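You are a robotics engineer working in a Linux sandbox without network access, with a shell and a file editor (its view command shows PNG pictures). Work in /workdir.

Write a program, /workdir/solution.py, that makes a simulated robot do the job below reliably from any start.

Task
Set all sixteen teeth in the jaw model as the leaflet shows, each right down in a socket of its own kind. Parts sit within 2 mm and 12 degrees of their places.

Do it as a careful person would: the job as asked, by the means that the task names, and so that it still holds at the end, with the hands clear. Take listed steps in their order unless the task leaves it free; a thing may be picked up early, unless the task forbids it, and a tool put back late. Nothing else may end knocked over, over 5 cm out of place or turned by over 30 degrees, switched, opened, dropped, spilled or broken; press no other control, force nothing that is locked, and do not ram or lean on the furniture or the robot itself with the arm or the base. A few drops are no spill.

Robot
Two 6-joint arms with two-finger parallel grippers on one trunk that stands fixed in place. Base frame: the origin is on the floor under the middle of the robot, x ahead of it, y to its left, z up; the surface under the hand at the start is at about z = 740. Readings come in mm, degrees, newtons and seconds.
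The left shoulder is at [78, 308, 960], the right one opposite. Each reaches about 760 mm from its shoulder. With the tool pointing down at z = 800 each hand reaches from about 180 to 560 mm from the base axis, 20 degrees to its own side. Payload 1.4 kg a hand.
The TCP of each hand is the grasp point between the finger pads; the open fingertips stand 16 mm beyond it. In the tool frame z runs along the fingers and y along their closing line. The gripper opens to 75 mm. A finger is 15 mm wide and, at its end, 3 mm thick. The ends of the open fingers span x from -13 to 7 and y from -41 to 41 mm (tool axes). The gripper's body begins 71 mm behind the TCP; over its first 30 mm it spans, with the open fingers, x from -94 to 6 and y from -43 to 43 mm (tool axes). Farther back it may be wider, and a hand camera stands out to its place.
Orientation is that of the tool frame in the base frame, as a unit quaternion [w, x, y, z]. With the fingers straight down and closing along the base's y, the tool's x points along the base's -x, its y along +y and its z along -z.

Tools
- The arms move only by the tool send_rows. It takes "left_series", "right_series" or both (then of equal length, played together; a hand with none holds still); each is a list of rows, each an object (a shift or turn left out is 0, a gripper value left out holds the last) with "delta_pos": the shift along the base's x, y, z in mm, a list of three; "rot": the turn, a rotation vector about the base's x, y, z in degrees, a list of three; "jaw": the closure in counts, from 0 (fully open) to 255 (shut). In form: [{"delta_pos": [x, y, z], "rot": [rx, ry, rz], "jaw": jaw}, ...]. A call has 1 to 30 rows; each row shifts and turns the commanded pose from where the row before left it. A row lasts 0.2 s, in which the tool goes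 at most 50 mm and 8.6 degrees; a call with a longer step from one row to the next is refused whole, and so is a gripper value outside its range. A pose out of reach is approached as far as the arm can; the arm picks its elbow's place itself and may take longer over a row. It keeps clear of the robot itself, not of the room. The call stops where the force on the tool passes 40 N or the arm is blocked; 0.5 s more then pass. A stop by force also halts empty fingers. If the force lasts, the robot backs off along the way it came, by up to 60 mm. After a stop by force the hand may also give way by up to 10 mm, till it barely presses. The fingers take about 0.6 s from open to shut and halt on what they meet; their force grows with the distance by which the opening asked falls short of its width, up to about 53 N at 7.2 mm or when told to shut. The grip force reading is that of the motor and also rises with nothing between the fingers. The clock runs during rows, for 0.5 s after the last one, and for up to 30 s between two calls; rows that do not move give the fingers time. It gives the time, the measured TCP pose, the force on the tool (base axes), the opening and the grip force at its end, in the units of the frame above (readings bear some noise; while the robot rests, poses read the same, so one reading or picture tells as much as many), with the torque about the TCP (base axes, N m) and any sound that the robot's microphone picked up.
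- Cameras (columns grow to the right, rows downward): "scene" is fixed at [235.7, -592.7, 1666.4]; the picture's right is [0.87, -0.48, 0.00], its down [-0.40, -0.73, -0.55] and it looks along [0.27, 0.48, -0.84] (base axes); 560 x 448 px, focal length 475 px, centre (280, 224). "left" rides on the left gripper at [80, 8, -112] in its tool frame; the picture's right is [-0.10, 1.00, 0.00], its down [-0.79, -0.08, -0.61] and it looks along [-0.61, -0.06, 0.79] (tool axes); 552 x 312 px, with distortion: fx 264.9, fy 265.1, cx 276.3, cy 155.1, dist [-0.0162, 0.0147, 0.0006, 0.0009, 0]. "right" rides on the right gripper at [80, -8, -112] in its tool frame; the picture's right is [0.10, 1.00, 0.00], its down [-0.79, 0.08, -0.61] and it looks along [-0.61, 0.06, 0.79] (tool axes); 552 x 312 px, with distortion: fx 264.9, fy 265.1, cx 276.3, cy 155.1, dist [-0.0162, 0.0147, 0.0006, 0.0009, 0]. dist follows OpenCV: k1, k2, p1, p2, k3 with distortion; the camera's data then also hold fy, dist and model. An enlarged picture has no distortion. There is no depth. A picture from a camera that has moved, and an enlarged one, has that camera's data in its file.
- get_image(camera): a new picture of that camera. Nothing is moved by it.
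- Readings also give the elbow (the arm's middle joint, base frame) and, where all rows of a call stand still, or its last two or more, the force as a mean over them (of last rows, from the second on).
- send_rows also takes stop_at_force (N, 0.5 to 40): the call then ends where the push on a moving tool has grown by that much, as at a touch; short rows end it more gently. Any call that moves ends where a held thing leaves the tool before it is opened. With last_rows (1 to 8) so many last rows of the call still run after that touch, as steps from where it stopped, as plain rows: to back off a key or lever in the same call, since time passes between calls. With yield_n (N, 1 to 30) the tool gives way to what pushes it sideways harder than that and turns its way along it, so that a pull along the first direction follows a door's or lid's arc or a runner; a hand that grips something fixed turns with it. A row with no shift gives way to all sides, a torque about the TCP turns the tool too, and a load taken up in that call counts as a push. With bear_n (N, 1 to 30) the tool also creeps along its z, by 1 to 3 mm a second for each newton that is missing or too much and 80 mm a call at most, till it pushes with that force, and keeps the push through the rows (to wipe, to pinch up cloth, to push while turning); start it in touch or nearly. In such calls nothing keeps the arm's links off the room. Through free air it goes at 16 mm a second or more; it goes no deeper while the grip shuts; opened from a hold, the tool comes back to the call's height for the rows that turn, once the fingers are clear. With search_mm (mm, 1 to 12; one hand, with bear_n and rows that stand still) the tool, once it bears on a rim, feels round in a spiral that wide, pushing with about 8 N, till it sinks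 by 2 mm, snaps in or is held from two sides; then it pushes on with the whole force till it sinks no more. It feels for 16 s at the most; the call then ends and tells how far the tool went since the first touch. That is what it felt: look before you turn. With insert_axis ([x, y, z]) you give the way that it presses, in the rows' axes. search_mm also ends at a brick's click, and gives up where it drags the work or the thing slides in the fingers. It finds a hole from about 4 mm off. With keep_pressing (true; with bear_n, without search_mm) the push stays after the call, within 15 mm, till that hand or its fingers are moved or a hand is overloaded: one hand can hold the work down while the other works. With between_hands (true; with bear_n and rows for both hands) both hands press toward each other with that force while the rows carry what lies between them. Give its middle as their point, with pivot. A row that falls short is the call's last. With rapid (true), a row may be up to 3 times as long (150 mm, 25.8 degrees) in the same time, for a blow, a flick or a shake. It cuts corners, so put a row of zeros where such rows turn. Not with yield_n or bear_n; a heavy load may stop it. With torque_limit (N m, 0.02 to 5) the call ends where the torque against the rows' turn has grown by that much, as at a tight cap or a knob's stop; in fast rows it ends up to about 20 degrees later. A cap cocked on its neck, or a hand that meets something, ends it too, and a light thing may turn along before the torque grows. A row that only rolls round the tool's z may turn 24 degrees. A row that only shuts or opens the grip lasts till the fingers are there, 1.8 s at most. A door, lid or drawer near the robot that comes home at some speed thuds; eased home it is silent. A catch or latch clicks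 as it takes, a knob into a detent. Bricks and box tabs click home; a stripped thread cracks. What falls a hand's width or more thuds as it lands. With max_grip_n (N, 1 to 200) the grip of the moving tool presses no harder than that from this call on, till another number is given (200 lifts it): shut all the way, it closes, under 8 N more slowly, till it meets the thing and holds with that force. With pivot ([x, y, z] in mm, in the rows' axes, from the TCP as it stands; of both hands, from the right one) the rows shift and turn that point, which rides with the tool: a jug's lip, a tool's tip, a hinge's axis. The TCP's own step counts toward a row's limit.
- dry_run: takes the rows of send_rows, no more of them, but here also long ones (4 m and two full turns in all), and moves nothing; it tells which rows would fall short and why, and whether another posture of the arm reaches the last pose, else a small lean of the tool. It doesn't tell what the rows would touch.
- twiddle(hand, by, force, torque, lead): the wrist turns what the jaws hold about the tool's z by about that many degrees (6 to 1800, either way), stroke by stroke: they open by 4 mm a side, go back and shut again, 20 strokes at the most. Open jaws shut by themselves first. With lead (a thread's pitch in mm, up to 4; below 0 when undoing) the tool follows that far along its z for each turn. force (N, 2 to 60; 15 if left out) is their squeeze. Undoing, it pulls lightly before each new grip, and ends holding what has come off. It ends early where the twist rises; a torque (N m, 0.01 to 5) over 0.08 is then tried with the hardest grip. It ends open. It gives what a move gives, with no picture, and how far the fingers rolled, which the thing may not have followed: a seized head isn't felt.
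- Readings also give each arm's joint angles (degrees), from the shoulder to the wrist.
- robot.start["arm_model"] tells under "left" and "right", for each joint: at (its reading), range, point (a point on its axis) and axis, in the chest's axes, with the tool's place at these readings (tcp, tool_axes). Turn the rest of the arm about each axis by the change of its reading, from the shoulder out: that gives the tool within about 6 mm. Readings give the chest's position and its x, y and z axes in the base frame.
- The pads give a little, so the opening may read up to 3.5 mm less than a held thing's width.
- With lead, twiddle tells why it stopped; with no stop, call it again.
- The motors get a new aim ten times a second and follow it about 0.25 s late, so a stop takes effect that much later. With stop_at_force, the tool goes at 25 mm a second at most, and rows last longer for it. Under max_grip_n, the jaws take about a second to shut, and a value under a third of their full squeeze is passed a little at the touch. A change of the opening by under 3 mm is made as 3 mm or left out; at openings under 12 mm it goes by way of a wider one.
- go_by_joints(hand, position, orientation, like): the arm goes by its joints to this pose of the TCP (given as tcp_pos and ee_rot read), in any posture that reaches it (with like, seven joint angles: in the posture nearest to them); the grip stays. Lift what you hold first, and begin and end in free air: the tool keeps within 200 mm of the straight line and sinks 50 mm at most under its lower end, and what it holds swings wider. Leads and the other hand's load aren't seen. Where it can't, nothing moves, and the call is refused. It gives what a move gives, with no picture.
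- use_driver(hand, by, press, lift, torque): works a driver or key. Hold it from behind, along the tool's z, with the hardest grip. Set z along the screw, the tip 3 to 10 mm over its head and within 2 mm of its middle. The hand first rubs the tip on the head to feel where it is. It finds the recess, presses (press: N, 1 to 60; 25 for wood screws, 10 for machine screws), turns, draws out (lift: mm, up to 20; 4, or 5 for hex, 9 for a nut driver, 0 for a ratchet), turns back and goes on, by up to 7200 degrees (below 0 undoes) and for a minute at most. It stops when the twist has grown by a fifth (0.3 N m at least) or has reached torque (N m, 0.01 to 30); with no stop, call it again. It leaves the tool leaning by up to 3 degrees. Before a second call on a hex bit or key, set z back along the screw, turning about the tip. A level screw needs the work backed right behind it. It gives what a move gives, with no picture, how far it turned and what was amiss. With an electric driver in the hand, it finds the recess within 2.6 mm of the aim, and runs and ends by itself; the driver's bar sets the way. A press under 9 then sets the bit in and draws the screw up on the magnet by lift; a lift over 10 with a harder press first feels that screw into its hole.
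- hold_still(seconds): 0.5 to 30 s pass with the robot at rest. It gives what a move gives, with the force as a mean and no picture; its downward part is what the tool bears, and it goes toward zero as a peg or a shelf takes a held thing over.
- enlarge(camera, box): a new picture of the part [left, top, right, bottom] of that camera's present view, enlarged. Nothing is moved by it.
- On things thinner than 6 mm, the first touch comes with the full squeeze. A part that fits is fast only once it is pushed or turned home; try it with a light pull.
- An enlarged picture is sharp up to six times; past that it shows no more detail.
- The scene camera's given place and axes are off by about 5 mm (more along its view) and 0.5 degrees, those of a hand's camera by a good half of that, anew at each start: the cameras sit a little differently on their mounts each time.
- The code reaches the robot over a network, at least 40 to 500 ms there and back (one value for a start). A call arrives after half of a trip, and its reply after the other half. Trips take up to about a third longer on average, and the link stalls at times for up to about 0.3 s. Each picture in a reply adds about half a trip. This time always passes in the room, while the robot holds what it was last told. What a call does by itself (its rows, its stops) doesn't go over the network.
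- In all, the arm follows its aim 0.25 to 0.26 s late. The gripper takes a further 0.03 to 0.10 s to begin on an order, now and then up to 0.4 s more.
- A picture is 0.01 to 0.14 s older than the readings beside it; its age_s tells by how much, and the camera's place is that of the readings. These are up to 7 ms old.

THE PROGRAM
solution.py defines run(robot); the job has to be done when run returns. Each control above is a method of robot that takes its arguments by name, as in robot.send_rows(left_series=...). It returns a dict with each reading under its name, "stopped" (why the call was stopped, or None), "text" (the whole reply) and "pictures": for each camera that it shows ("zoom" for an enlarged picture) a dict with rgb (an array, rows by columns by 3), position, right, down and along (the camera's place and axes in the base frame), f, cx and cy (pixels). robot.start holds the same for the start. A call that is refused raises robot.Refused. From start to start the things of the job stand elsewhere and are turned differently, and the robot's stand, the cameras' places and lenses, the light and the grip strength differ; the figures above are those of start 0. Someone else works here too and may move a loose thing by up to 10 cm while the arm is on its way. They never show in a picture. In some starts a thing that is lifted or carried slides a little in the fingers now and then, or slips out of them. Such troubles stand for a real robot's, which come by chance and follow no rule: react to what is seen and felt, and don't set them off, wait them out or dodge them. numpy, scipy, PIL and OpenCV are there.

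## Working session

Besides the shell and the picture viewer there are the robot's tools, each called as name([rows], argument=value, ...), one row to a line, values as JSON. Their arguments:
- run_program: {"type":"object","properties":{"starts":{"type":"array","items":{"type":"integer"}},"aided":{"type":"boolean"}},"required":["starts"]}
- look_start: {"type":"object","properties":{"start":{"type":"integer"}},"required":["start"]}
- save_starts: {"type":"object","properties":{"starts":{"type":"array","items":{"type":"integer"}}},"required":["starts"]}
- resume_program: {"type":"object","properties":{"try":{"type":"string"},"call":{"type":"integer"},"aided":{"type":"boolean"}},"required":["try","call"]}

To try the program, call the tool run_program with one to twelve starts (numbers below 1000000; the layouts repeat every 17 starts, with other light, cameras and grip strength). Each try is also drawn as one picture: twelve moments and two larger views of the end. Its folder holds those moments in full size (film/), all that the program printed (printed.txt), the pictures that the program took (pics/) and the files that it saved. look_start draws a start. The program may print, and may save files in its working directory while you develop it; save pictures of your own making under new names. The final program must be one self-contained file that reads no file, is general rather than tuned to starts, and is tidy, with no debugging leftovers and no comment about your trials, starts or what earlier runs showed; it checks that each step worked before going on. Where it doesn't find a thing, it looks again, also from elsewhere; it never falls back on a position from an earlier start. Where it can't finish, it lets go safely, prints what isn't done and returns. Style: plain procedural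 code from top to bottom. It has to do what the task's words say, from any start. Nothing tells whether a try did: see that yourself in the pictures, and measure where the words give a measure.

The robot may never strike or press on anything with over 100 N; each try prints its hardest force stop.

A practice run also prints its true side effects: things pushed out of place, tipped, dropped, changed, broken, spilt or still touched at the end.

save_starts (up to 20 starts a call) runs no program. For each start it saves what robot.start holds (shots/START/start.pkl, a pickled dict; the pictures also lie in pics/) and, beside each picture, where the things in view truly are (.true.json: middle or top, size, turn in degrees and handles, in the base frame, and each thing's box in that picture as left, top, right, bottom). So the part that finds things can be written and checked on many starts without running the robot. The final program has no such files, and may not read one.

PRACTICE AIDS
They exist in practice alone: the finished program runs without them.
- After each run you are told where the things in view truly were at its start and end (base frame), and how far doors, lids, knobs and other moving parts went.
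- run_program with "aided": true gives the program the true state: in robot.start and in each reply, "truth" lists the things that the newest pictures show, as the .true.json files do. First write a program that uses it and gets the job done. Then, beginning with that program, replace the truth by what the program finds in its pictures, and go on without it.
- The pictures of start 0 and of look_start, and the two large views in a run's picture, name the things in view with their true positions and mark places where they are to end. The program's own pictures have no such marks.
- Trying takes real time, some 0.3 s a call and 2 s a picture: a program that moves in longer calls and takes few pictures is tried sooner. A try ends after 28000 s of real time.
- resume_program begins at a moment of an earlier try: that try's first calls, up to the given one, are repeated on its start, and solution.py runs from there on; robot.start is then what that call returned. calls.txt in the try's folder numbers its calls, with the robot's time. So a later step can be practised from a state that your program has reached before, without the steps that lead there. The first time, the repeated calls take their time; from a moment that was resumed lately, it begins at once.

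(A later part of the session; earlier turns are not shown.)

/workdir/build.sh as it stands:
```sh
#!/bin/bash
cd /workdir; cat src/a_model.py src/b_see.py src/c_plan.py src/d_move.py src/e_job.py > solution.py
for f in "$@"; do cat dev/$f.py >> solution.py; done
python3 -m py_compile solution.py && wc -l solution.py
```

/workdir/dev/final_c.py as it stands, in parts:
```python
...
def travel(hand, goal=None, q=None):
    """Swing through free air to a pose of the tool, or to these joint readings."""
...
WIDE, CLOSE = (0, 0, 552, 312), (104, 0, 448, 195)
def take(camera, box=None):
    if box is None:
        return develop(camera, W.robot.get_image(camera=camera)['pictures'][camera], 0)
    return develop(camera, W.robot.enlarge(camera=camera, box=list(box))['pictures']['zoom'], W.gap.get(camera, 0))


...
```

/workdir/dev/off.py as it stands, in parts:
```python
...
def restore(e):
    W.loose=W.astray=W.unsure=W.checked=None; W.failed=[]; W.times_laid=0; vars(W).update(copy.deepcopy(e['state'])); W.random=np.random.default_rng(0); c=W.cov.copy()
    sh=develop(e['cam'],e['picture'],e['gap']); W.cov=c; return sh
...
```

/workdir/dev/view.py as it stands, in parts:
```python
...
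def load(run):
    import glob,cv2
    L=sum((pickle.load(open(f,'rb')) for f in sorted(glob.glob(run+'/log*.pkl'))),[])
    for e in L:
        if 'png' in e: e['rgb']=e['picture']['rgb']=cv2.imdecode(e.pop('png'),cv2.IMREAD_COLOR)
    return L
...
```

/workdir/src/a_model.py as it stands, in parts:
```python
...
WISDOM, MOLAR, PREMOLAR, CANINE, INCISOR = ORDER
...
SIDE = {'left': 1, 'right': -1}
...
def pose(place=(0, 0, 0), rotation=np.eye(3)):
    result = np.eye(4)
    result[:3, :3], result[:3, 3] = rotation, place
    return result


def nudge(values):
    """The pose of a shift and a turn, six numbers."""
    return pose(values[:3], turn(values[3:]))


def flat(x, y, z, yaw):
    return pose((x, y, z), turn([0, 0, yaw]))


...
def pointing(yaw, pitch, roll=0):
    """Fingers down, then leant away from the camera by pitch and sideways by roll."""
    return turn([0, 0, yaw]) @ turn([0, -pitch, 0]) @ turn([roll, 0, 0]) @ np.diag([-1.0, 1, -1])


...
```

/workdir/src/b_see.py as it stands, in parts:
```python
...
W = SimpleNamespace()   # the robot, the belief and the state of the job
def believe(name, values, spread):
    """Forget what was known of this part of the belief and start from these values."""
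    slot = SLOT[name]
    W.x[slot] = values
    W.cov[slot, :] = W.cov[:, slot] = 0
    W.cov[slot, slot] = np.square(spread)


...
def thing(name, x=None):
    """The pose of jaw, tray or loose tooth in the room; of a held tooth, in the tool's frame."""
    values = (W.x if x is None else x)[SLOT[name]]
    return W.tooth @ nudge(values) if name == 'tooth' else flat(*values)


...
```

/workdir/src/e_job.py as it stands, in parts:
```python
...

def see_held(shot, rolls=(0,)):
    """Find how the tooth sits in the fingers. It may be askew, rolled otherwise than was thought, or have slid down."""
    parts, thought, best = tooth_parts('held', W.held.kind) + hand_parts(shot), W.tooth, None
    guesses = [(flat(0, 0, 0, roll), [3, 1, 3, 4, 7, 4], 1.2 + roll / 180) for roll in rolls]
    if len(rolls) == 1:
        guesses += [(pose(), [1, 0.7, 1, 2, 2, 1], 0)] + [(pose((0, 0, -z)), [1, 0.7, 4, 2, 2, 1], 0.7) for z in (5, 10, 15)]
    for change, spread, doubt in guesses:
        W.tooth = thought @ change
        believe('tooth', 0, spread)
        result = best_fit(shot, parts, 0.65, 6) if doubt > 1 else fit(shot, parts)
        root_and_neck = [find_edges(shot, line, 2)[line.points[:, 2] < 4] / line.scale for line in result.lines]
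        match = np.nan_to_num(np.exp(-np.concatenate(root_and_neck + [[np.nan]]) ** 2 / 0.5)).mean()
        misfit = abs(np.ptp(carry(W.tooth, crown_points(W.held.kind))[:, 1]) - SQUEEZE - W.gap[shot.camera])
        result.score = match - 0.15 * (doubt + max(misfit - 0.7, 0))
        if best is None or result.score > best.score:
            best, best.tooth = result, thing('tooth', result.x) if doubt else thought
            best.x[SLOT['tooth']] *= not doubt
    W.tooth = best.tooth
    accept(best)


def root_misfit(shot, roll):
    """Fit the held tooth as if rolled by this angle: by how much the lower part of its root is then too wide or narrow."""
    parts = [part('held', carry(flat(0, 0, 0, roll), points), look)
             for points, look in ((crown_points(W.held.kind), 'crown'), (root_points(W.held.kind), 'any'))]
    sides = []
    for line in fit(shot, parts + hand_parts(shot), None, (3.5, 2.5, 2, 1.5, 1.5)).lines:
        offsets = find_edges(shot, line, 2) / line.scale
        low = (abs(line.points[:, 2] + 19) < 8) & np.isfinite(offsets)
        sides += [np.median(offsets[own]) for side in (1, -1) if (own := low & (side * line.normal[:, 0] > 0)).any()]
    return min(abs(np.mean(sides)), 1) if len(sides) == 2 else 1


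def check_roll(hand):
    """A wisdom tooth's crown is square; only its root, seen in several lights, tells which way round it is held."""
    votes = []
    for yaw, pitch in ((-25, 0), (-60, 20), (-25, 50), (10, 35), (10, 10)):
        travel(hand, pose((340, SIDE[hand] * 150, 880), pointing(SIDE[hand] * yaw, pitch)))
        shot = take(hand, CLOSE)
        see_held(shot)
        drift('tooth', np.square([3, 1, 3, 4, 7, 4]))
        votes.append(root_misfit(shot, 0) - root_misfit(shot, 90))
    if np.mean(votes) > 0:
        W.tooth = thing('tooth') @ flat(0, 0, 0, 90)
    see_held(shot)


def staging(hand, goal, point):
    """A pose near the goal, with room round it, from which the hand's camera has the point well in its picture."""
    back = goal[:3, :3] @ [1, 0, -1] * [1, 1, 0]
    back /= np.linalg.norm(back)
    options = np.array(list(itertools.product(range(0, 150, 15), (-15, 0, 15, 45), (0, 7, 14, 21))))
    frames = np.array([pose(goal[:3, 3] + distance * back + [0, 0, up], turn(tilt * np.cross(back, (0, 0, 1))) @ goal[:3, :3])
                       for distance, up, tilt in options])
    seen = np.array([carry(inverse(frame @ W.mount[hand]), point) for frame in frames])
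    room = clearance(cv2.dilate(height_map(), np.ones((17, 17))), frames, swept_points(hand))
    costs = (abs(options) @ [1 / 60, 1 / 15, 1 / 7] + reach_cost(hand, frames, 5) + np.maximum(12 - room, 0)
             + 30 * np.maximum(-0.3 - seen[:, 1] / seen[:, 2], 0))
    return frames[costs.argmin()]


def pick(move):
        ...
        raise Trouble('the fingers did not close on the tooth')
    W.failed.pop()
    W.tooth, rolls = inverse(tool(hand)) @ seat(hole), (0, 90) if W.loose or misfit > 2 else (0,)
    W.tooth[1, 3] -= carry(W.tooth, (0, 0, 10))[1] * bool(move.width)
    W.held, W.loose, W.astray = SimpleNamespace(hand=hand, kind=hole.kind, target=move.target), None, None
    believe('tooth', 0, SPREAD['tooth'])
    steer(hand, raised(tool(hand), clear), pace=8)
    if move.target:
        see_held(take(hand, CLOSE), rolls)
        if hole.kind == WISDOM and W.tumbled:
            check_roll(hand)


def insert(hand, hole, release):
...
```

View /workdir/pics/m.png

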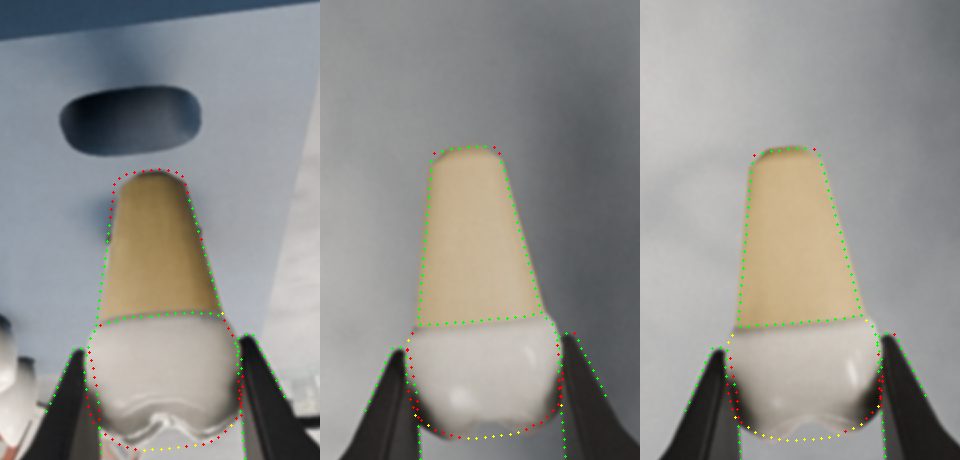

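```bash
cd /workdir; cat > dev/t81.py <<'E'
import pickle,numpy as np
np.set_printoptions(suppress=True,linewidth=170,precision=2)
R,A,N=pickle.load(open('dev/rolls2.pkl','rb')); r=R[:,1]; f=np.nanmean(r[:,1,:,0]+r[:,0,:,0],1)
for i,n in enumerate(N):
    if n[0]>'038' or (f[i]<0)!=A[i]: print(n,A[i],r[i,0,:,0],r[i,1,:,0])
E
python3 dev/t81.py
```

```text
('0378512', 72) 0 [-1.17 -1.   -0.95 -1.   -0.9  -0.88] [-0.75 -0.6  -0.77 -0.7  -0.65 -0.63]
('0383414', 36) 1 [-0.6  -0.6  -0.62 -0.52 -0.57 -0.6 ] [0.25 0.17 0.13 0.18 0.2  0.15]
('0383414', 58) 1 [-0.7  -0.8  -0.82 -0.62 -0.7  -0.7 ] [-0.05 -0.1  -0.2   0.   -0.05 -0.05]
('0383414', 69) 0 [-0.2  -0.15 -0.22 -0.12 -0.05 -0.1 ] [0.42 0.55 0.5  0.6  0.68 0.62]
('0386808', 29) 1 [-0.65 -0.8  -0.78 -0.85 -0.8  -0.8 ] [0.1  0.15 0.05 0.02 0.05 0.05]
('0386808', 47) 1 [-0.55 -0.5  -0.6  -0.6  -0.45 -0.5 ] [0.2  0.2  0.05 0.05 0.15 0.05]
('0388501', 29) 0 [ 0.   -0.1  -0.2  -0.15 -0.2  -0.2 ] [0.6  0.6  0.55 0.43 0.52 0.55]
('0388501', 53) 0 [ 0.05 -0.1  -0.2  -0.25 -0.05 -0.05] [0.75 0.63 0.55 0.45 0.7  0.7 ]
('0388507', 36) 0 [-0.15 -0.3  -0.3  -0.25 -0.15 -0.2 ] [0.6  0.47 0.52 0.62 0.7  0.65]
('0388507', 54) 0 [-0.18 -0.27 -0.27 -0.22 -0.15 -0.2 ] [0.55 0.53 0.47 0.52 0.52 0.57]
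('0388515', 37) 0 [-0.05 -0.1  -0.15 -0.3  -0.   -0.05] [0.48 0.4  0.35 0.25 0.45 0.4 ]
('0388515', 62) 0 [-0.2  -0.25 -0.3  -0.5  -0.35 -0.35] [0.65 0.6  0.55 0.35 0.5  0.5 ]
```

```bash
cd /workdir; cat > /tmp/e.py <<'E'
s=open('/workdir/src/e_job.py').read()
def rep(old,new):
    global s
    assert s.count(old)==1,old; s=s.replace(old,new)
a=s.index('def check_roll('); b=s.index('def staging(')
s=s[:a]+'''def roll_by_root(hand):
    """A wisdom tooth's crown is square; only its root, seen in several lights, tells which way round it is held."""
    shots = []
    for yaw, pitch in ((-25, 0), (-60, 20), (10, 35), (10, 10)):
        travel(hand, pose((340, SIDE[hand] * 150, 880), pointing(SIDE[hand] * yaw, pitch)))
        shots.append(take(hand, CLOSE))
    believe('tooth', 0, ASKEW)
    return min((0, 90), key=lambda roll: sum(root_misfit(shot, roll) for shot in shots))


'''+s[b:]
rep('''        see_held(take(hand, CLOSE), rolls)
        if hole.kind == WISDOM and W.tumbled:
            check_roll(hand)
''','''        if hole.kind == WISDOM and W.tumbled:
            rolls = (roll_by_root(hand),)
        see_held(take(hand, CLOSE), rolls)
''')
rep('''rolls = (roll_by_root(hand),)''','''W.tooth, rolls = W.tooth @ flat(0, 0, 0, roll_by_root(hand)), (0,)''')
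rep(", None, (3.5, 2.5, 2, 1.5, 1.5)).lines",").lines")
rep("[3, 1, 3, 4, 7, 4], 1.2","ASKEW, 1.2")
rep('''def see_held(''','''ASKEW = [3, 1, 3, 4, 7, 4]   # how far a tooth may be shifted and turned as the fingers close on it


def see_held(''')
open('/workdir/src/e_job.py','w').write(s)
E
python3 /tmp/e.py; cat > dev/t79.py <<'E'
exec(open('/workdir/dev/off.py').read())
G=pickle.load(open('dev/rolls.pkl','rb')); rng=np.random.default_rng(int(sys.argv[1])); M=[]; wrong=int(sys.argv[1])%2
for name,i,axis,E in G:
    shots=[restore(e) for e in E[::-1]][::-1]; T=thing('tooth')
    if (abs(T[1,0])>abs(T[1,1]))!=(axis^wrong): T=T@flat(0,0,0,90)
    if name<'038': T=T@nudge(rng.normal(0,[1,.3,1,2,3,2]))
    W.tooth=T; believe('tooth',0,ASKEW)
    v=[(root_misfit(shots[k],0)-root_misfit(shots[k],90))*(2*wrong-1) for k in (1,2,4,5)]
    M.append(np.mean(v))
    if np.mean(v)<0.2: print(wrong,name,i,axis,np.array(v))
print(wrong,np.sort(M)[[0,1,2,3,5,10,20,-1]],np.array(M[-11:]))
E
export OMP_NUM_THREADS=1 OPENBLAS_NUM_THREADS=1; python3 dev/t79.py 0 & python3 dev/t79.py 1; wait; ./build.sh hooks e5 e13
```

```text
0 [0.26 0.28 0.28 0.28 0.31 0.39 0.53 0.77] [0.44 0.71 0.47 0.68 0.28 0.39 0.54 0.43 0.28 0.28 0.31]
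1 [0.21 0.25 0.26 0.29 0.32 0.39 0.46 0.75] [0.45 0.73 0.46 0.63 0.34 0.37 0.57 0.41 0.29 0.33 0.32]
1656 solution.py
```

run_program(starts=[8515,8501,8507,8506,6810,3403])

```text
start 8515: the program ran to its end; ended at 1142 s after 643 calls; force stops 0; side effects: none; picture: runs/039_start8515/film.png
truly, at the start (base frame, mm): incisor tooth middle [536.0, -325.0, 776.0], turned -103.0 degrees; incisor tooth middle [507.0, 329.0, 776.0], turned -103.0 degrees; incisor tooth middle [558.0, 258.0, 776.0], turned -103.0 degrees; incisor tooth middle [614.0, -283.0, 776.0], turned -103.0 degrees; canine tooth middle [584.0, 371.0, 778.0], turned -103.0 degrees; canine tooth middle [523.0, -381.0, 778.0], turned -103.0 degrees; premolar tooth middle [494.0, 273.0, 774.0], turned -103.0 degrees; premolar tooth middle [563.0, -212.0, 774.0], turned -103.0 degrees; premolar tooth middle [601.0, -340.0, 774.0], turned -103.0 degrees; premolar tooth middle [546.0, 202.0, 774.0], turned -103.0 degrees; molar tooth middle [520.0, 386.0, 773.0], turned -103.0 degrees; molar tooth middle [588.0, -396.0, 773.0], turned -103.0 degrees; molar tooth middle [550.0, -268.0, 773.0], turned -103.0 degrees; molar tooth middle [571.0, 315.0, 773.0], turned -103.0 degrees; wisdom tooth middle [627.0, -227.0, 772.0], turned -103.0 degrees; wisdom tooth middle [481.0, 216.0, 772.0], turned -103.0 degrees
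truly, at the end (base frame, mm): incisor tooth middle [506.0, 29.0, 802.0], turned -117.0 degrees; incisor tooth middle [617.0, 45.0, 764.0], turned -92.0 degrees; incisor tooth middle [558.0, 258.0, 776.0], turned -103.0 degrees; incisor tooth middle [614.0, -283.0, 776.0], turned -103.0 degrees; canine tooth middle [521.0, 47.0, 804.0], turned -144.0 degrees; canine tooth middle [518.0, -50.0, 804.0], turned 140.0 degrees; premolar tooth middle [566.0, 67.0, 800.0], turned -162.0 degrees; premolar tooth middle [559.0, -74.0, 800.0], turned 158.0 degrees; premolar tooth middle [543.0, 58.0, 800.0], turned -155.0 degrees; premolar tooth middle [538.0, -64.0, 800.0], turned 151.0 degrees; molar tooth middle [631.0, 83.0, 799.0], turned -169.0 degrees; molar tooth middle [624.0, -95.0, 799.0], turned 165.0 degrees; molar tooth middle [588.0, -84.0, 799.0], turned 162.0 degrees; molar tooth middle [595.0, 75.0, 799.0], turned 12.0 degrees; wisdom tooth middle [656.0, -103.0, 798.0], turned 166.0 degrees; wisdom tooth middle [664.0, 89.0, 798.0], turned -168.0 degrees
wisdom tooth: the tooth slipped from the fingers
molar: the tooth slipped from the fingers
molar: the tooth slipped from the fingers
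premolar: the tooth slipped from the fingers
premolar: the tooth slipped from the fingers
canine: the tooth slipped from the fingers
canine: the tooth slipped from the fingers
incisor: the tooth slipped from the fingers
incisor: no hand can bring the tooth to a socket
Not set: 3 x incisor

start 8501: the program ran to its end; ended at 1301 s after 667 calls; force stops 0; side effects: none; picture: runs/039_start8501/film.png
truly, at the start (base frame, mm): incisor tooth middle [447.0, -360.0, 776.0], turned -84.0 degrees; incisor tooth middle [459.0, 334.0, 776.0], turned -121.0 degrees; incisor tooth middle [485.0, 250.0, 776.0], turned -121.0 degrees; incisor tooth middle [507.0, -296.0, 776.0], turned -84.0 degrees; canine tooth middle [545.0, 349.0, 778.0], turned -121.0 degrees; canine tooth middle [452.0, -418.0, 778.0], turned -84.0 degrees; premolar tooth middle [428.0, 284.0, 774.0], turned -121.0 degrees; premolar tooth middle [435.0, -245.0, 774.0], turned -84.0 degrees; premolar tooth middle [512.0, -354.0, 774.0], turned -84.0 degrees; premolar tooth middle [455.0, 200.0, 774.0], turned -121.0 degrees; molar tooth middle [489.0, 383.0, 773.0], turned -121.0 degrees; molar tooth middle [518.0, -411.0, 773.0], turned -84.0 degrees; molar tooth middle [441.0, -302.0, 773.0], turned -84.0 degrees; molar tooth middle [515.0, 299.0, 773.0], turned -121.0 degrees; wisdom tooth middle [501.0, -238.0, 772.0], turned -84.0 degrees; wisdom tooth middle [398.0, 235.0, 772.0], turned -121.0 degrees
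truly, at the end (base frame, mm): incisor tooth middle [497.0, 21.0, 802.0], turned 60.0 degrees; incisor tooth middle [488.0, -19.0, 802.0], turned 94.0 degrees; incisor tooth middle [492.0, -40.0, 802.0], turned -69.0 degrees; incisor tooth middle [489.0, 1.0, 802.0], turned 77.0 degrees; canine tooth middle [512.0, 38.0, 804.0], turned -146.0 degrees; canine tooth middle [505.0, -59.0, 804.0], turned -42.0 degrees; premolar tooth middle [557.0, 57.0, 800.0], turned -164.0 degrees; premolar tooth middle [534.0, 49.0, 800.0], turned -158.0 degrees; premolar tooth middle [526.0, -73.0, 800.0], turned -31.0 degrees; premolar tooth middle [547.0, -84.0, 800.0], turned 157.0 degrees; molar tooth middle [587.0, 64.0, 799.0], turned -169.0 degrees; molar tooth middle [610.0, -107.0, 799.0], turned -17.0 degrees; molar tooth middle [575.0, -95.0, 799.0], turned -19.0 degrees; molar tooth middle [623.0, 70.0, 799.0], turned -171.0 degrees; wisdom tooth middle [642.0, -116.0, 798.0], turned 162.0 degrees; wisdom tooth middle [656.0, 75.0, 798.0], turned -172.0 degrees
wisdom tooth: the tooth slipped from the fingers
molar: the tooth slipped from the fingers
molar: the tooth slipped from the fingers
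premolar: the tooth slipped from the fingers
premolar: the tooth slipped from the fingers
incisor: the tooth slipped from the fingers
All sixteen teeth are set.

start 8507: the program ran to its end; ended at 667 s after 334 calls; force stops 0; side effects: none; picture: runs/039_start8507/film.png
truly, at the start (base frame, mm): incisor tooth middle [438.0, -206.0, 776.0], turned -88.0 degrees; incisor tooth middle [424.0, 443.0, 776.0], turned -41.0 degrees; incisor tooth middle [511.0, 454.0, 776.0], turned -41.0 degrees; incisor tooth middle [503.0, -146.0, 776.0], turned -88.0 degrees; canine tooth middle [424.0, 531.0, 778.0], turned -41.0 degrees; canine tooth middle [440.0, -264.0, 778.0], turned -88.0 degrees; premolar tooth middle [467.0, 404.0, 774.0], turned -41.0 degrees; premolar tooth middle [435.0, -90.0, 774.0], turned -88.0 degrees; premolar tooth middle [504.0, -204.0, 774.0], turned -88.0 degrees; premolar tooth middle [555.0, 416.0, 774.0], turned -41.0 degrees; molar tooth middle [380.0, 481.0, 773.0], turned -41.0 degrees; molar tooth middle [506.0, -262.0, 773.0], turned -88.0 degrees; molar tooth middle [437.0, -148.0, 773.0], turned -88.0 degrees; molar tooth middle [467.0, 492.0, 773.0], turned -41.0 degrees; wisdom tooth middle [501.0, -88.0, 772.0], turned -88.0 degrees; wisdom tooth middle [511.0, 366.0, 772.0], turned -41.0 degrees
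truly, at the end (base frame, mm): incisor tooth middle [438.0, -206.0, 776.0], turned -88.0 degrees; incisor tooth middle [424.0, 443.0, 776.0], turned -41.0 degrees; incisor tooth middle [511.0, 454.0, 776.0], turned -41.0 degrees; incisor tooth middle [503.0, -146.0, 776.0], turned -88.0 degrees; canine tooth middle [424.0, 531.0, 778.0], turned -41.0 degrees; canine tooth middle [440.0, -264.0, 778.0], turned -88.0 degrees; premolar tooth middle [467.0, 404.0, 774.0], turned -41.0 degrees; premolar tooth middle [435.0, -90.0, 774.0], turned -88.0 degrees; premolar tooth middle [504.0, -204.0, 774.0], turned -88.0 degrees; premolar tooth middle [555.0, 416.0, 774.0], turned -41.0 degrees; molar tooth middle [380.0, 481.0, 773.0], turned -41.0 degrees; molar tooth middle [506.0, -262.0, 773.0], turned -88.0 degrees; molar tooth middle [437.0, -148.0, 773.0], turned -88.0 degrees; molar tooth middle [467.0, 492.0, 773.0], turned -41.0 degrees; wisdom tooth middle [609.0, 252.0, 798.0], turned 26.0 degrees; wisdom tooth middle [196.0, 138.0, 751.0], turned -30.0 degrees
wisdom tooth: the tooth slipped from the fingers
wisdom tooth: the tooth slipped from the fingers
wisdom tooth: the arm was stopped on its way
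wisdom tooth: the arm was stopped on its way
wisdom tooth: the tooth slipped from the fingers
wisdom tooth: the arm was stopped on its way
wisdom tooth: the arm was stopped on its way
wisdom tooth: the arm was stopped on its way
wisdom tooth: the arm was stopped on its way
wisdom tooth: the arm was stopped on its way
wisdom tooth: the arm was stopped on its way
wisdom tooth: the arm was stopped on its way
wisdom tooth: the arm was stopped on its way
wisdom tooth: the arm was stopped on its way
wisdom tooth: the arm was stopped on its way
wisdom tooth: the arm was stopped on its way
wisdom tooth: the arm was stopped on its way
wisdom tooth: the arm was stopped on its way
wisdom tooth: the arm was stopped on its way
wisdom tooth: the arm was stopped on its way
wisdom tooth: the arm was stopped on its way
wisdom tooth: the arm was stopped on its way
wisdom tooth: the arm was stopped on its way
wisdom tooth: the arm was stopped on its way
wisdom tooth: the arm was stopped on its way
wisdom tooth: the arm was stopped on its way
wisdom tooth: the arm was stopped on its way
wisdom tooth: the arm was stopped on its way
wisdom tooth: the arm was stopped on its way
wisdom tooth: the arm was stopped on its way
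wisdom tooth: the arm was stopped on its way
wisdom tooth: the arm was stopped on its way
wisdom tooth: the arm was stopped on its way
wisdom tooth: the arm was stopped on its way
Not set: 1 x wisdom tooth, 4 x molar, 4 x premolar, 2 x canine, 4 x incisor

start 8506: the program ran to its end; ended at 1646 s after 774 calls; force stops 0; side effects: none; picture: runs/039_start8506/film.png
truly, at the start (base frame, mm): incisor tooth middle [485.0, -255.0, 776.0], turned -90.0 degrees; incisor tooth middle [436.0, 394.0, 776.0], turned -113.0 degrees; incisor tooth middle [473.0, 314.0, 776.0], turned -113.0 degrees; incisor tooth middle [551.0, -197.0, 776.0], turned -90.0 degrees; canine tooth middle [520.0, 421.0, 778.0], turned -113.0 degrees; canine tooth middle [485.0, -313.0, 778.0], turned -90.0 degrees; premolar tooth middle [413.0, 341.0, 774.0], turned -113.0 degrees; premolar tooth middle [485.0, -139.0, 774.0], turned -90.0 degrees; premolar tooth middle [551.0, -255.0, 774.0], turned -90.0 degrees; premolar tooth middle [450.0, 261.0, 774.0], turned -113.0 degrees; molar tooth middle [459.0, 447.0, 773.0], turned -113.0 degrees; molar tooth middle [551.0, -313.0, 773.0], turned -90.0 degrees; molar tooth middle [485.0, -197.0, 773.0], turned -90.0 degrees; molar tooth middle [497.0, 367.0, 773.0], turned -113.0 degrees; wisdom tooth middle [551.0, -139.0, 772.0], turned -90.0 degrees; wisdom tooth middle [390.0, 287.0, 772.0], turned -113.0 degrees
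truly, at the end (base frame, mm): incisor tooth middle [509.0, 89.0, 802.0], turned 69.0 degrees; incisor tooth middle [507.0, 48.0, 802.0], turned 102.0 degrees; incisor tooth middle [514.0, 29.0, 802.0], turned 119.0 degrees; incisor tooth middle [505.0, 69.0, 802.0], turned -92.0 degrees; canine tooth middle [530.0, 12.0, 804.0], turned 147.0 degrees; canine tooth middle [522.0, 109.0, 804.0], turned 43.0 degrees; premolar tooth middle [552.0, 1.0, 800.0], turned -22.0 degrees; premolar tooth middle [575.0, -6.0, 800.0], turned 163.0 degrees; premolar tooth middle [542.0, 123.0, 800.0], turned -148.0 degrees; premolar tooth middle [563.0, 135.0, 800.0], turned -155.0 degrees; molar tooth middle [591.0, 145.0, 799.0], turned 20.0 degrees; molar tooth middle [605.0, -13.0, 799.0], turned -11.0 degrees; molar tooth middle [642.0, -19.0, 799.0], turned 172.0 degrees; molar tooth middle [627.0, 158.0, 799.0], turned -162.0 degrees; wisdom tooth middle [659.0, 168.0, 798.0], turned 19.0 degrees; wisdom tooth middle [675.0, -23.0, 798.0], turned 172.0 degrees
wisdom tooth: the tray 2 does not look as expected
molar: the tooth slipped from the fingers
molar: the tooth slipped from the fingers
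premolar: the tooth slipped from the fingers
premolar: the tooth slipped from the fingers
canine: the tooth slipped from the fingers
incisor: the tooth slipped from the fingers
incisor: the tooth slipped from the fingers
incisor: the tooth slipped from the fingers
All sixteen teeth are set.

start 6810: the program ran to its end; ended at 1249 s after 721 calls; force stops 0; side effects: none; picture: runs/039_start6810/film.png
truly, at the start (base frame, mm): incisor tooth middle [467.0, -342.0, 776.0], turned -122.0 degrees; incisor tooth middle [524.0, 291.0, 776.0], turned -85.0 degrees; incisor tooth middle [595.0, 239.0, 776.0], turned -85.0 degrees; incisor tooth middle [554.0, -328.0, 776.0], turned -122.0 degrees; canine tooth middle [585.0, 355.0, 778.0], turned -85.0 degrees; canine tooth middle [437.0, -391.0, 778.0], turned -122.0 degrees; premolar tooth middle [529.0, 234.0, 774.0], turned -85.0 degrees; premolar tooth middle [529.0, -243.0, 774.0], turned -122.0 degrees; premolar tooth middle [523.0, -377.0, 774.0], turned -122.0 degrees; molar tooth middle [520.0, 349.0, 773.0], turned -85.0 degrees; molar tooth middle [492.0, -426.0, 773.0], turned -122.0 degrees; molar tooth middle [498.0, -293.0, 773.0], turned -122.0 degrees; molar tooth middle [590.0, 297.0, 773.0], turned -85.0 degrees; wisdom tooth middle [585.0, -279.0, 772.0], turned -122.0 degrees; wisdom tooth middle [534.0, 176.0, 772.0], turned -85.0 degrees; yellow filler cap middle [421.0, 624.0, 748.0], turned -6.0 degrees
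truly, at the end (base frame, mm): incisor tooth middle [510.0, -39.0, 802.0], turned -104.0 degrees; incisor tooth middle [512.0, -80.0, 802.0], turned -70.0 degrees; incisor tooth middle [509.0, -59.0, 802.0], turned -89.0 degrees; incisor tooth middle [518.0, -19.0, 802.0], turned -118.0 degrees; canine tooth middle [524.0, -99.0, 804.0], turned 136.0 degrees; canine tooth middle [535.0, -3.0, 804.0], turned 31.0 degrees; premolar tooth middle [557.0, 7.0, 800.0], turned 20.0 degrees; premolar tooth middle [544.0, -114.0, 800.0], turned 148.0 degrees; premolar tooth middle [565.0, -126.0, 800.0], turned 154.0 degrees; premolar tooth middle [580.0, 15.0, 800.0], turned 14.0 degrees; molar tooth middle [647.0, 25.0, 799.0], turned -173.0 degrees; molar tooth middle [593.0, -138.0, 799.0], turned 157.0 degrees; molar tooth middle [610.0, 20.0, 799.0], turned 12.0 degrees; molar tooth middle [628.0, -151.0, 799.0], turned 161.0 degrees; wisdom tooth middle [680.0, 29.0, 798.0], turned 6.0 degrees; wisdom tooth middle [659.0, -162.0, 798.0], turned -19.0 degrees
wisdom tooth: the tooth slipped from the fingers
molar: the tooth slipped from the fingers
molar: the tooth slipped from the fingers
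molar: the tooth slipped from the fingers
canine: the tooth slipped from the fingers
All sixteen teeth are set.

start 3403: the program ran to its end; ended at 945 s after 469 calls; force stops 0; side effects: none; picture: runs/039_start3403/film.png
truly, at the start (base frame, mm): incisor tooth middle [341.0, -401.0, 776.0], turned -116.0 degrees; incisor tooth middle [545.0, 179.0, 776.0], turned -72.0 degrees; incisor tooth middle [625.0, 143.0, 776.0], turned -72.0 degrees; incisor tooth middle [426.0, -378.0, 776.0], turned -116.0 degrees; canine tooth middle [590.0, 254.0, 778.0], turned -72.0 degrees; canine tooth middle [316.0, -453.0, 778.0], turned -116.0 degrees; premolar tooth middle [563.0, 123.0, 774.0], turned -72.0 degrees; premolar tooth middle [392.0, -297.0, 774.0], turned -116.0 degrees; premolar tooth middle [401.0, -430.0, 774.0], turned -116.0 degrees; premolar tooth middle [643.0, 88.0, 774.0], turned -72.0 degrees; molar tooth middle [527.0, 234.0, 773.0], turned -72.0 degrees; molar tooth middle [375.0, -482.0, 773.0], turned -116.0 degrees; molar tooth middle [367.0, -349.0, 773.0], turned -116.0 degrees; molar tooth middle [608.0, 199.0, 773.0], turned -72.0 degrees; wisdom tooth middle [452.0, -326.0, 772.0], turned -116.0 degrees; wisdom tooth middle [580.0, 68.0, 772.0], turned -72.0 degrees
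truly, at the end (base frame, mm): incisor tooth middle [341.0, -401.0, 776.0], turned -116.0 degrees; incisor tooth middle [545.0, 179.0, 776.0], turned -72.0 degrees; incisor tooth middle [626.0, 143.0, 776.0], turned -72.0 degrees; incisor tooth middle [426.0, -378.0, 776.0], turned -116.0 degrees; canine tooth middle [590.0, 254.0, 778.0], turned -72.0 degrees; canine tooth middle [316.0, -453.0, 778.0], turned -116.0 degrees; premolar tooth middle [665.0, 38.0, 748.0], turned -131.0 degrees; premolar tooth middle [392.0, -297.0, 774.0], turned -116.0 degrees; premolar tooth middle [534.0, -196.0, 800.0], turned 147.0 degrees; premolar tooth middle [643.0, 88.0, 774.0], turned -72.0 degrees; molar tooth middle [561.0, -212.0, 799.0], turned 151.0 degrees; molar tooth middle [635.0, -57.0, 799.0], turned -1.0 degrees; molar tooth middle [593.0, -230.0, 799.0], turned 153.0 degrees; molar tooth middle [598.0, -57.0, 799.0], turned 2.0 degrees; wisdom tooth middle [623.0, -245.0, 798.0], turned 154.0 degrees; wisdom tooth middle [669.0, -58.0, 798.0], turned -1.0 degrees
wisdom tooth: the tooth slipped from the fingers
molar: the tooth slipped from the fingers
molar: the tooth slipped from the fingers
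molar: the tooth slipped from the fingers
premolar: the tooth slipped from the fingers
premolar: the tooth slipped from the fingers
premolar: no hand can bring the tooth to a socket
Not set: 3 x premolar, 2 x canine, 4 x incisor
```

```bash
cd /workdir; ./build.sh; cp solution.py dev/final_d.py
```

```text
1523 solution.py
```

```bash
cd /workdir && ls && ls runs | tail -20 && wc -l src/*.py solution.py && cat build.sh
```

```text
__pycache__
build.sh
dev
lay.py
mont.py
pics
runs
shots
solution.py
src
start0
036_start3402
036_start6809
036_start8501
036_start8507
036_start8511
037_start3410
037_start6803
037_start8505
037_start8512
038_start3414
038_start6808
038_start8501
038_start8507
038_start8515
039_start3403
039_start6810
039_start8501
039_start8506
039_start8507
039_start8515
   160 src/a_model.py
   363 src/b_see.py
   225 src/c_plan.py
   177 src/d_move.py
   598 src/e_job.py
  1523 solution.py
  3046 total
#!/bin/bash
cd /workdir; cat src/a_model.py src/b_see.py src/c_plan.py src/d_move.py src/e_job.py > solution.py
for f in "$@"; do cat dev/$f.py >> solution.py; done
python3 -m py_compile solution.py && wc -l solution.py
```

```bash
cd /workdir && ls runs/039_start8507 && cat runs/039_start8507/printed.txt | head -80 && grep -n STOP runs/039_start8507/trace.txt | head -50
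```

```text
calls.txt
film
film.png
log0.pkl
log1.pkl
mov.pkl
pics
printed.txt
solution.py
trace.txt
wisdom tooth: the tooth slipped from the fingers
wisdom tooth: the tooth slipped from the fingers
wisdom tooth: the arm was stopped on its way
wisdom tooth: the arm was stopped on its way
wisdom tooth: the tooth slipped from the fingers
wisdom tooth: the arm was stopped on its way
wisdom tooth: the arm was stopped on its way
wisdom tooth: the arm was stopped on its way
wisdom tooth: the arm was stopped on its way
wisdom tooth: the arm was stopped on its way
wisdom tooth: the arm was stopped on its way
wisdom tooth: the arm was stopped on its way
wisdom tooth: the arm was stopped on its way
wisdom tooth: the arm was stopped on its way
wisdom tooth: the arm was stopped on its way
wisdom tooth: the arm was stopped on its way
wisdom tooth: the arm was stopped on its way
wisdom tooth: the arm was stopped on its way
wisdom tooth: the arm was stopped on its way
wisdom tooth: the arm was stopped on its way
wisdom tooth: the arm was stopped on its way
wisdom tooth: the arm was stopped on its way
wisdom tooth: the arm was stopped on its way
wisdom tooth: the arm was stopped on its way
wisdom tooth: the arm was stopped on its way
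wisdom tooth: the arm was stopped on its way
wisdom tooth: the arm was stopped on its way
wisdom tooth: the arm was stopped on its way
wisdom tooth: the arm was stopped on its way
wisdom tooth: the arm was stopped on its way
wisdom tooth: the arm was stopped on its way
wisdom tooth: the arm was stopped on its way
wisdom tooth: the arm was stopped on its way
wisdom tooth: the arm was stopped on its way
Not set: 1 x wisdom tooth, 4 x molar, 4 x premolar, 2 x canine, 4 x incisor
31:   STOP stopped in row 1: the held thing left the tool time: 103.5 left_tcp_pos: [509.3, -26.1, 925.8] left_ee_rot: [0.234, 0.56, 0.786, -0.121] left_wrist_force: [-1.4, 0.4, -0.3] left_mean force: [0.1, -0.29, -0.1] left_ft_torque: [-0.06, 0.0, -0.03] left_finger_gap: 0.0 left_grasp_force: 0.1 left_joint angles: [34.2, 51.3, 0.0, 45.2, 56.1, 76.0, -33.
107:   STOP stopped in row 1: the held thing left the tool time: 268.1 left_tcp_pos: [365.8, 192.1, 932.0] left_ee_rot: [0.088, 0.269, 0.958, -0.049] left_wrist_force: [-0.2, 0.5, 0.2] left_mean force: [-1.06, 0.52, -0.57] left_ft_torque: [-0.01, -0.01, 0.0] left_finger_gap: 0.0 left_grasp_force: 5.6 left_joint angles: [18.5, 11.8, 0.0, 101.6, 56.1, 84.9, -
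156:   STOP stopped in row 10 (left hand): the held thing left the tool; the commanded pose is now the measured one time: 423.2 left_tcp_pos: [244.8, 212.1, 816.7] left_ee_rot: [-0.197, -0.333, 0.916, -0.105] left_wrist_force: [0.2, 0.3, -0.1] left_ft_torque: [0.01, 0.05, 0.0] left_finger_gap: 3.7 left_grasp_force: 0.1 left_joint angles: [2.0, 21.6, 0.0, 130.1, 45.5, 70.6, 38.9] left_elbow: [177.0, 296.1, 1205.0]
```

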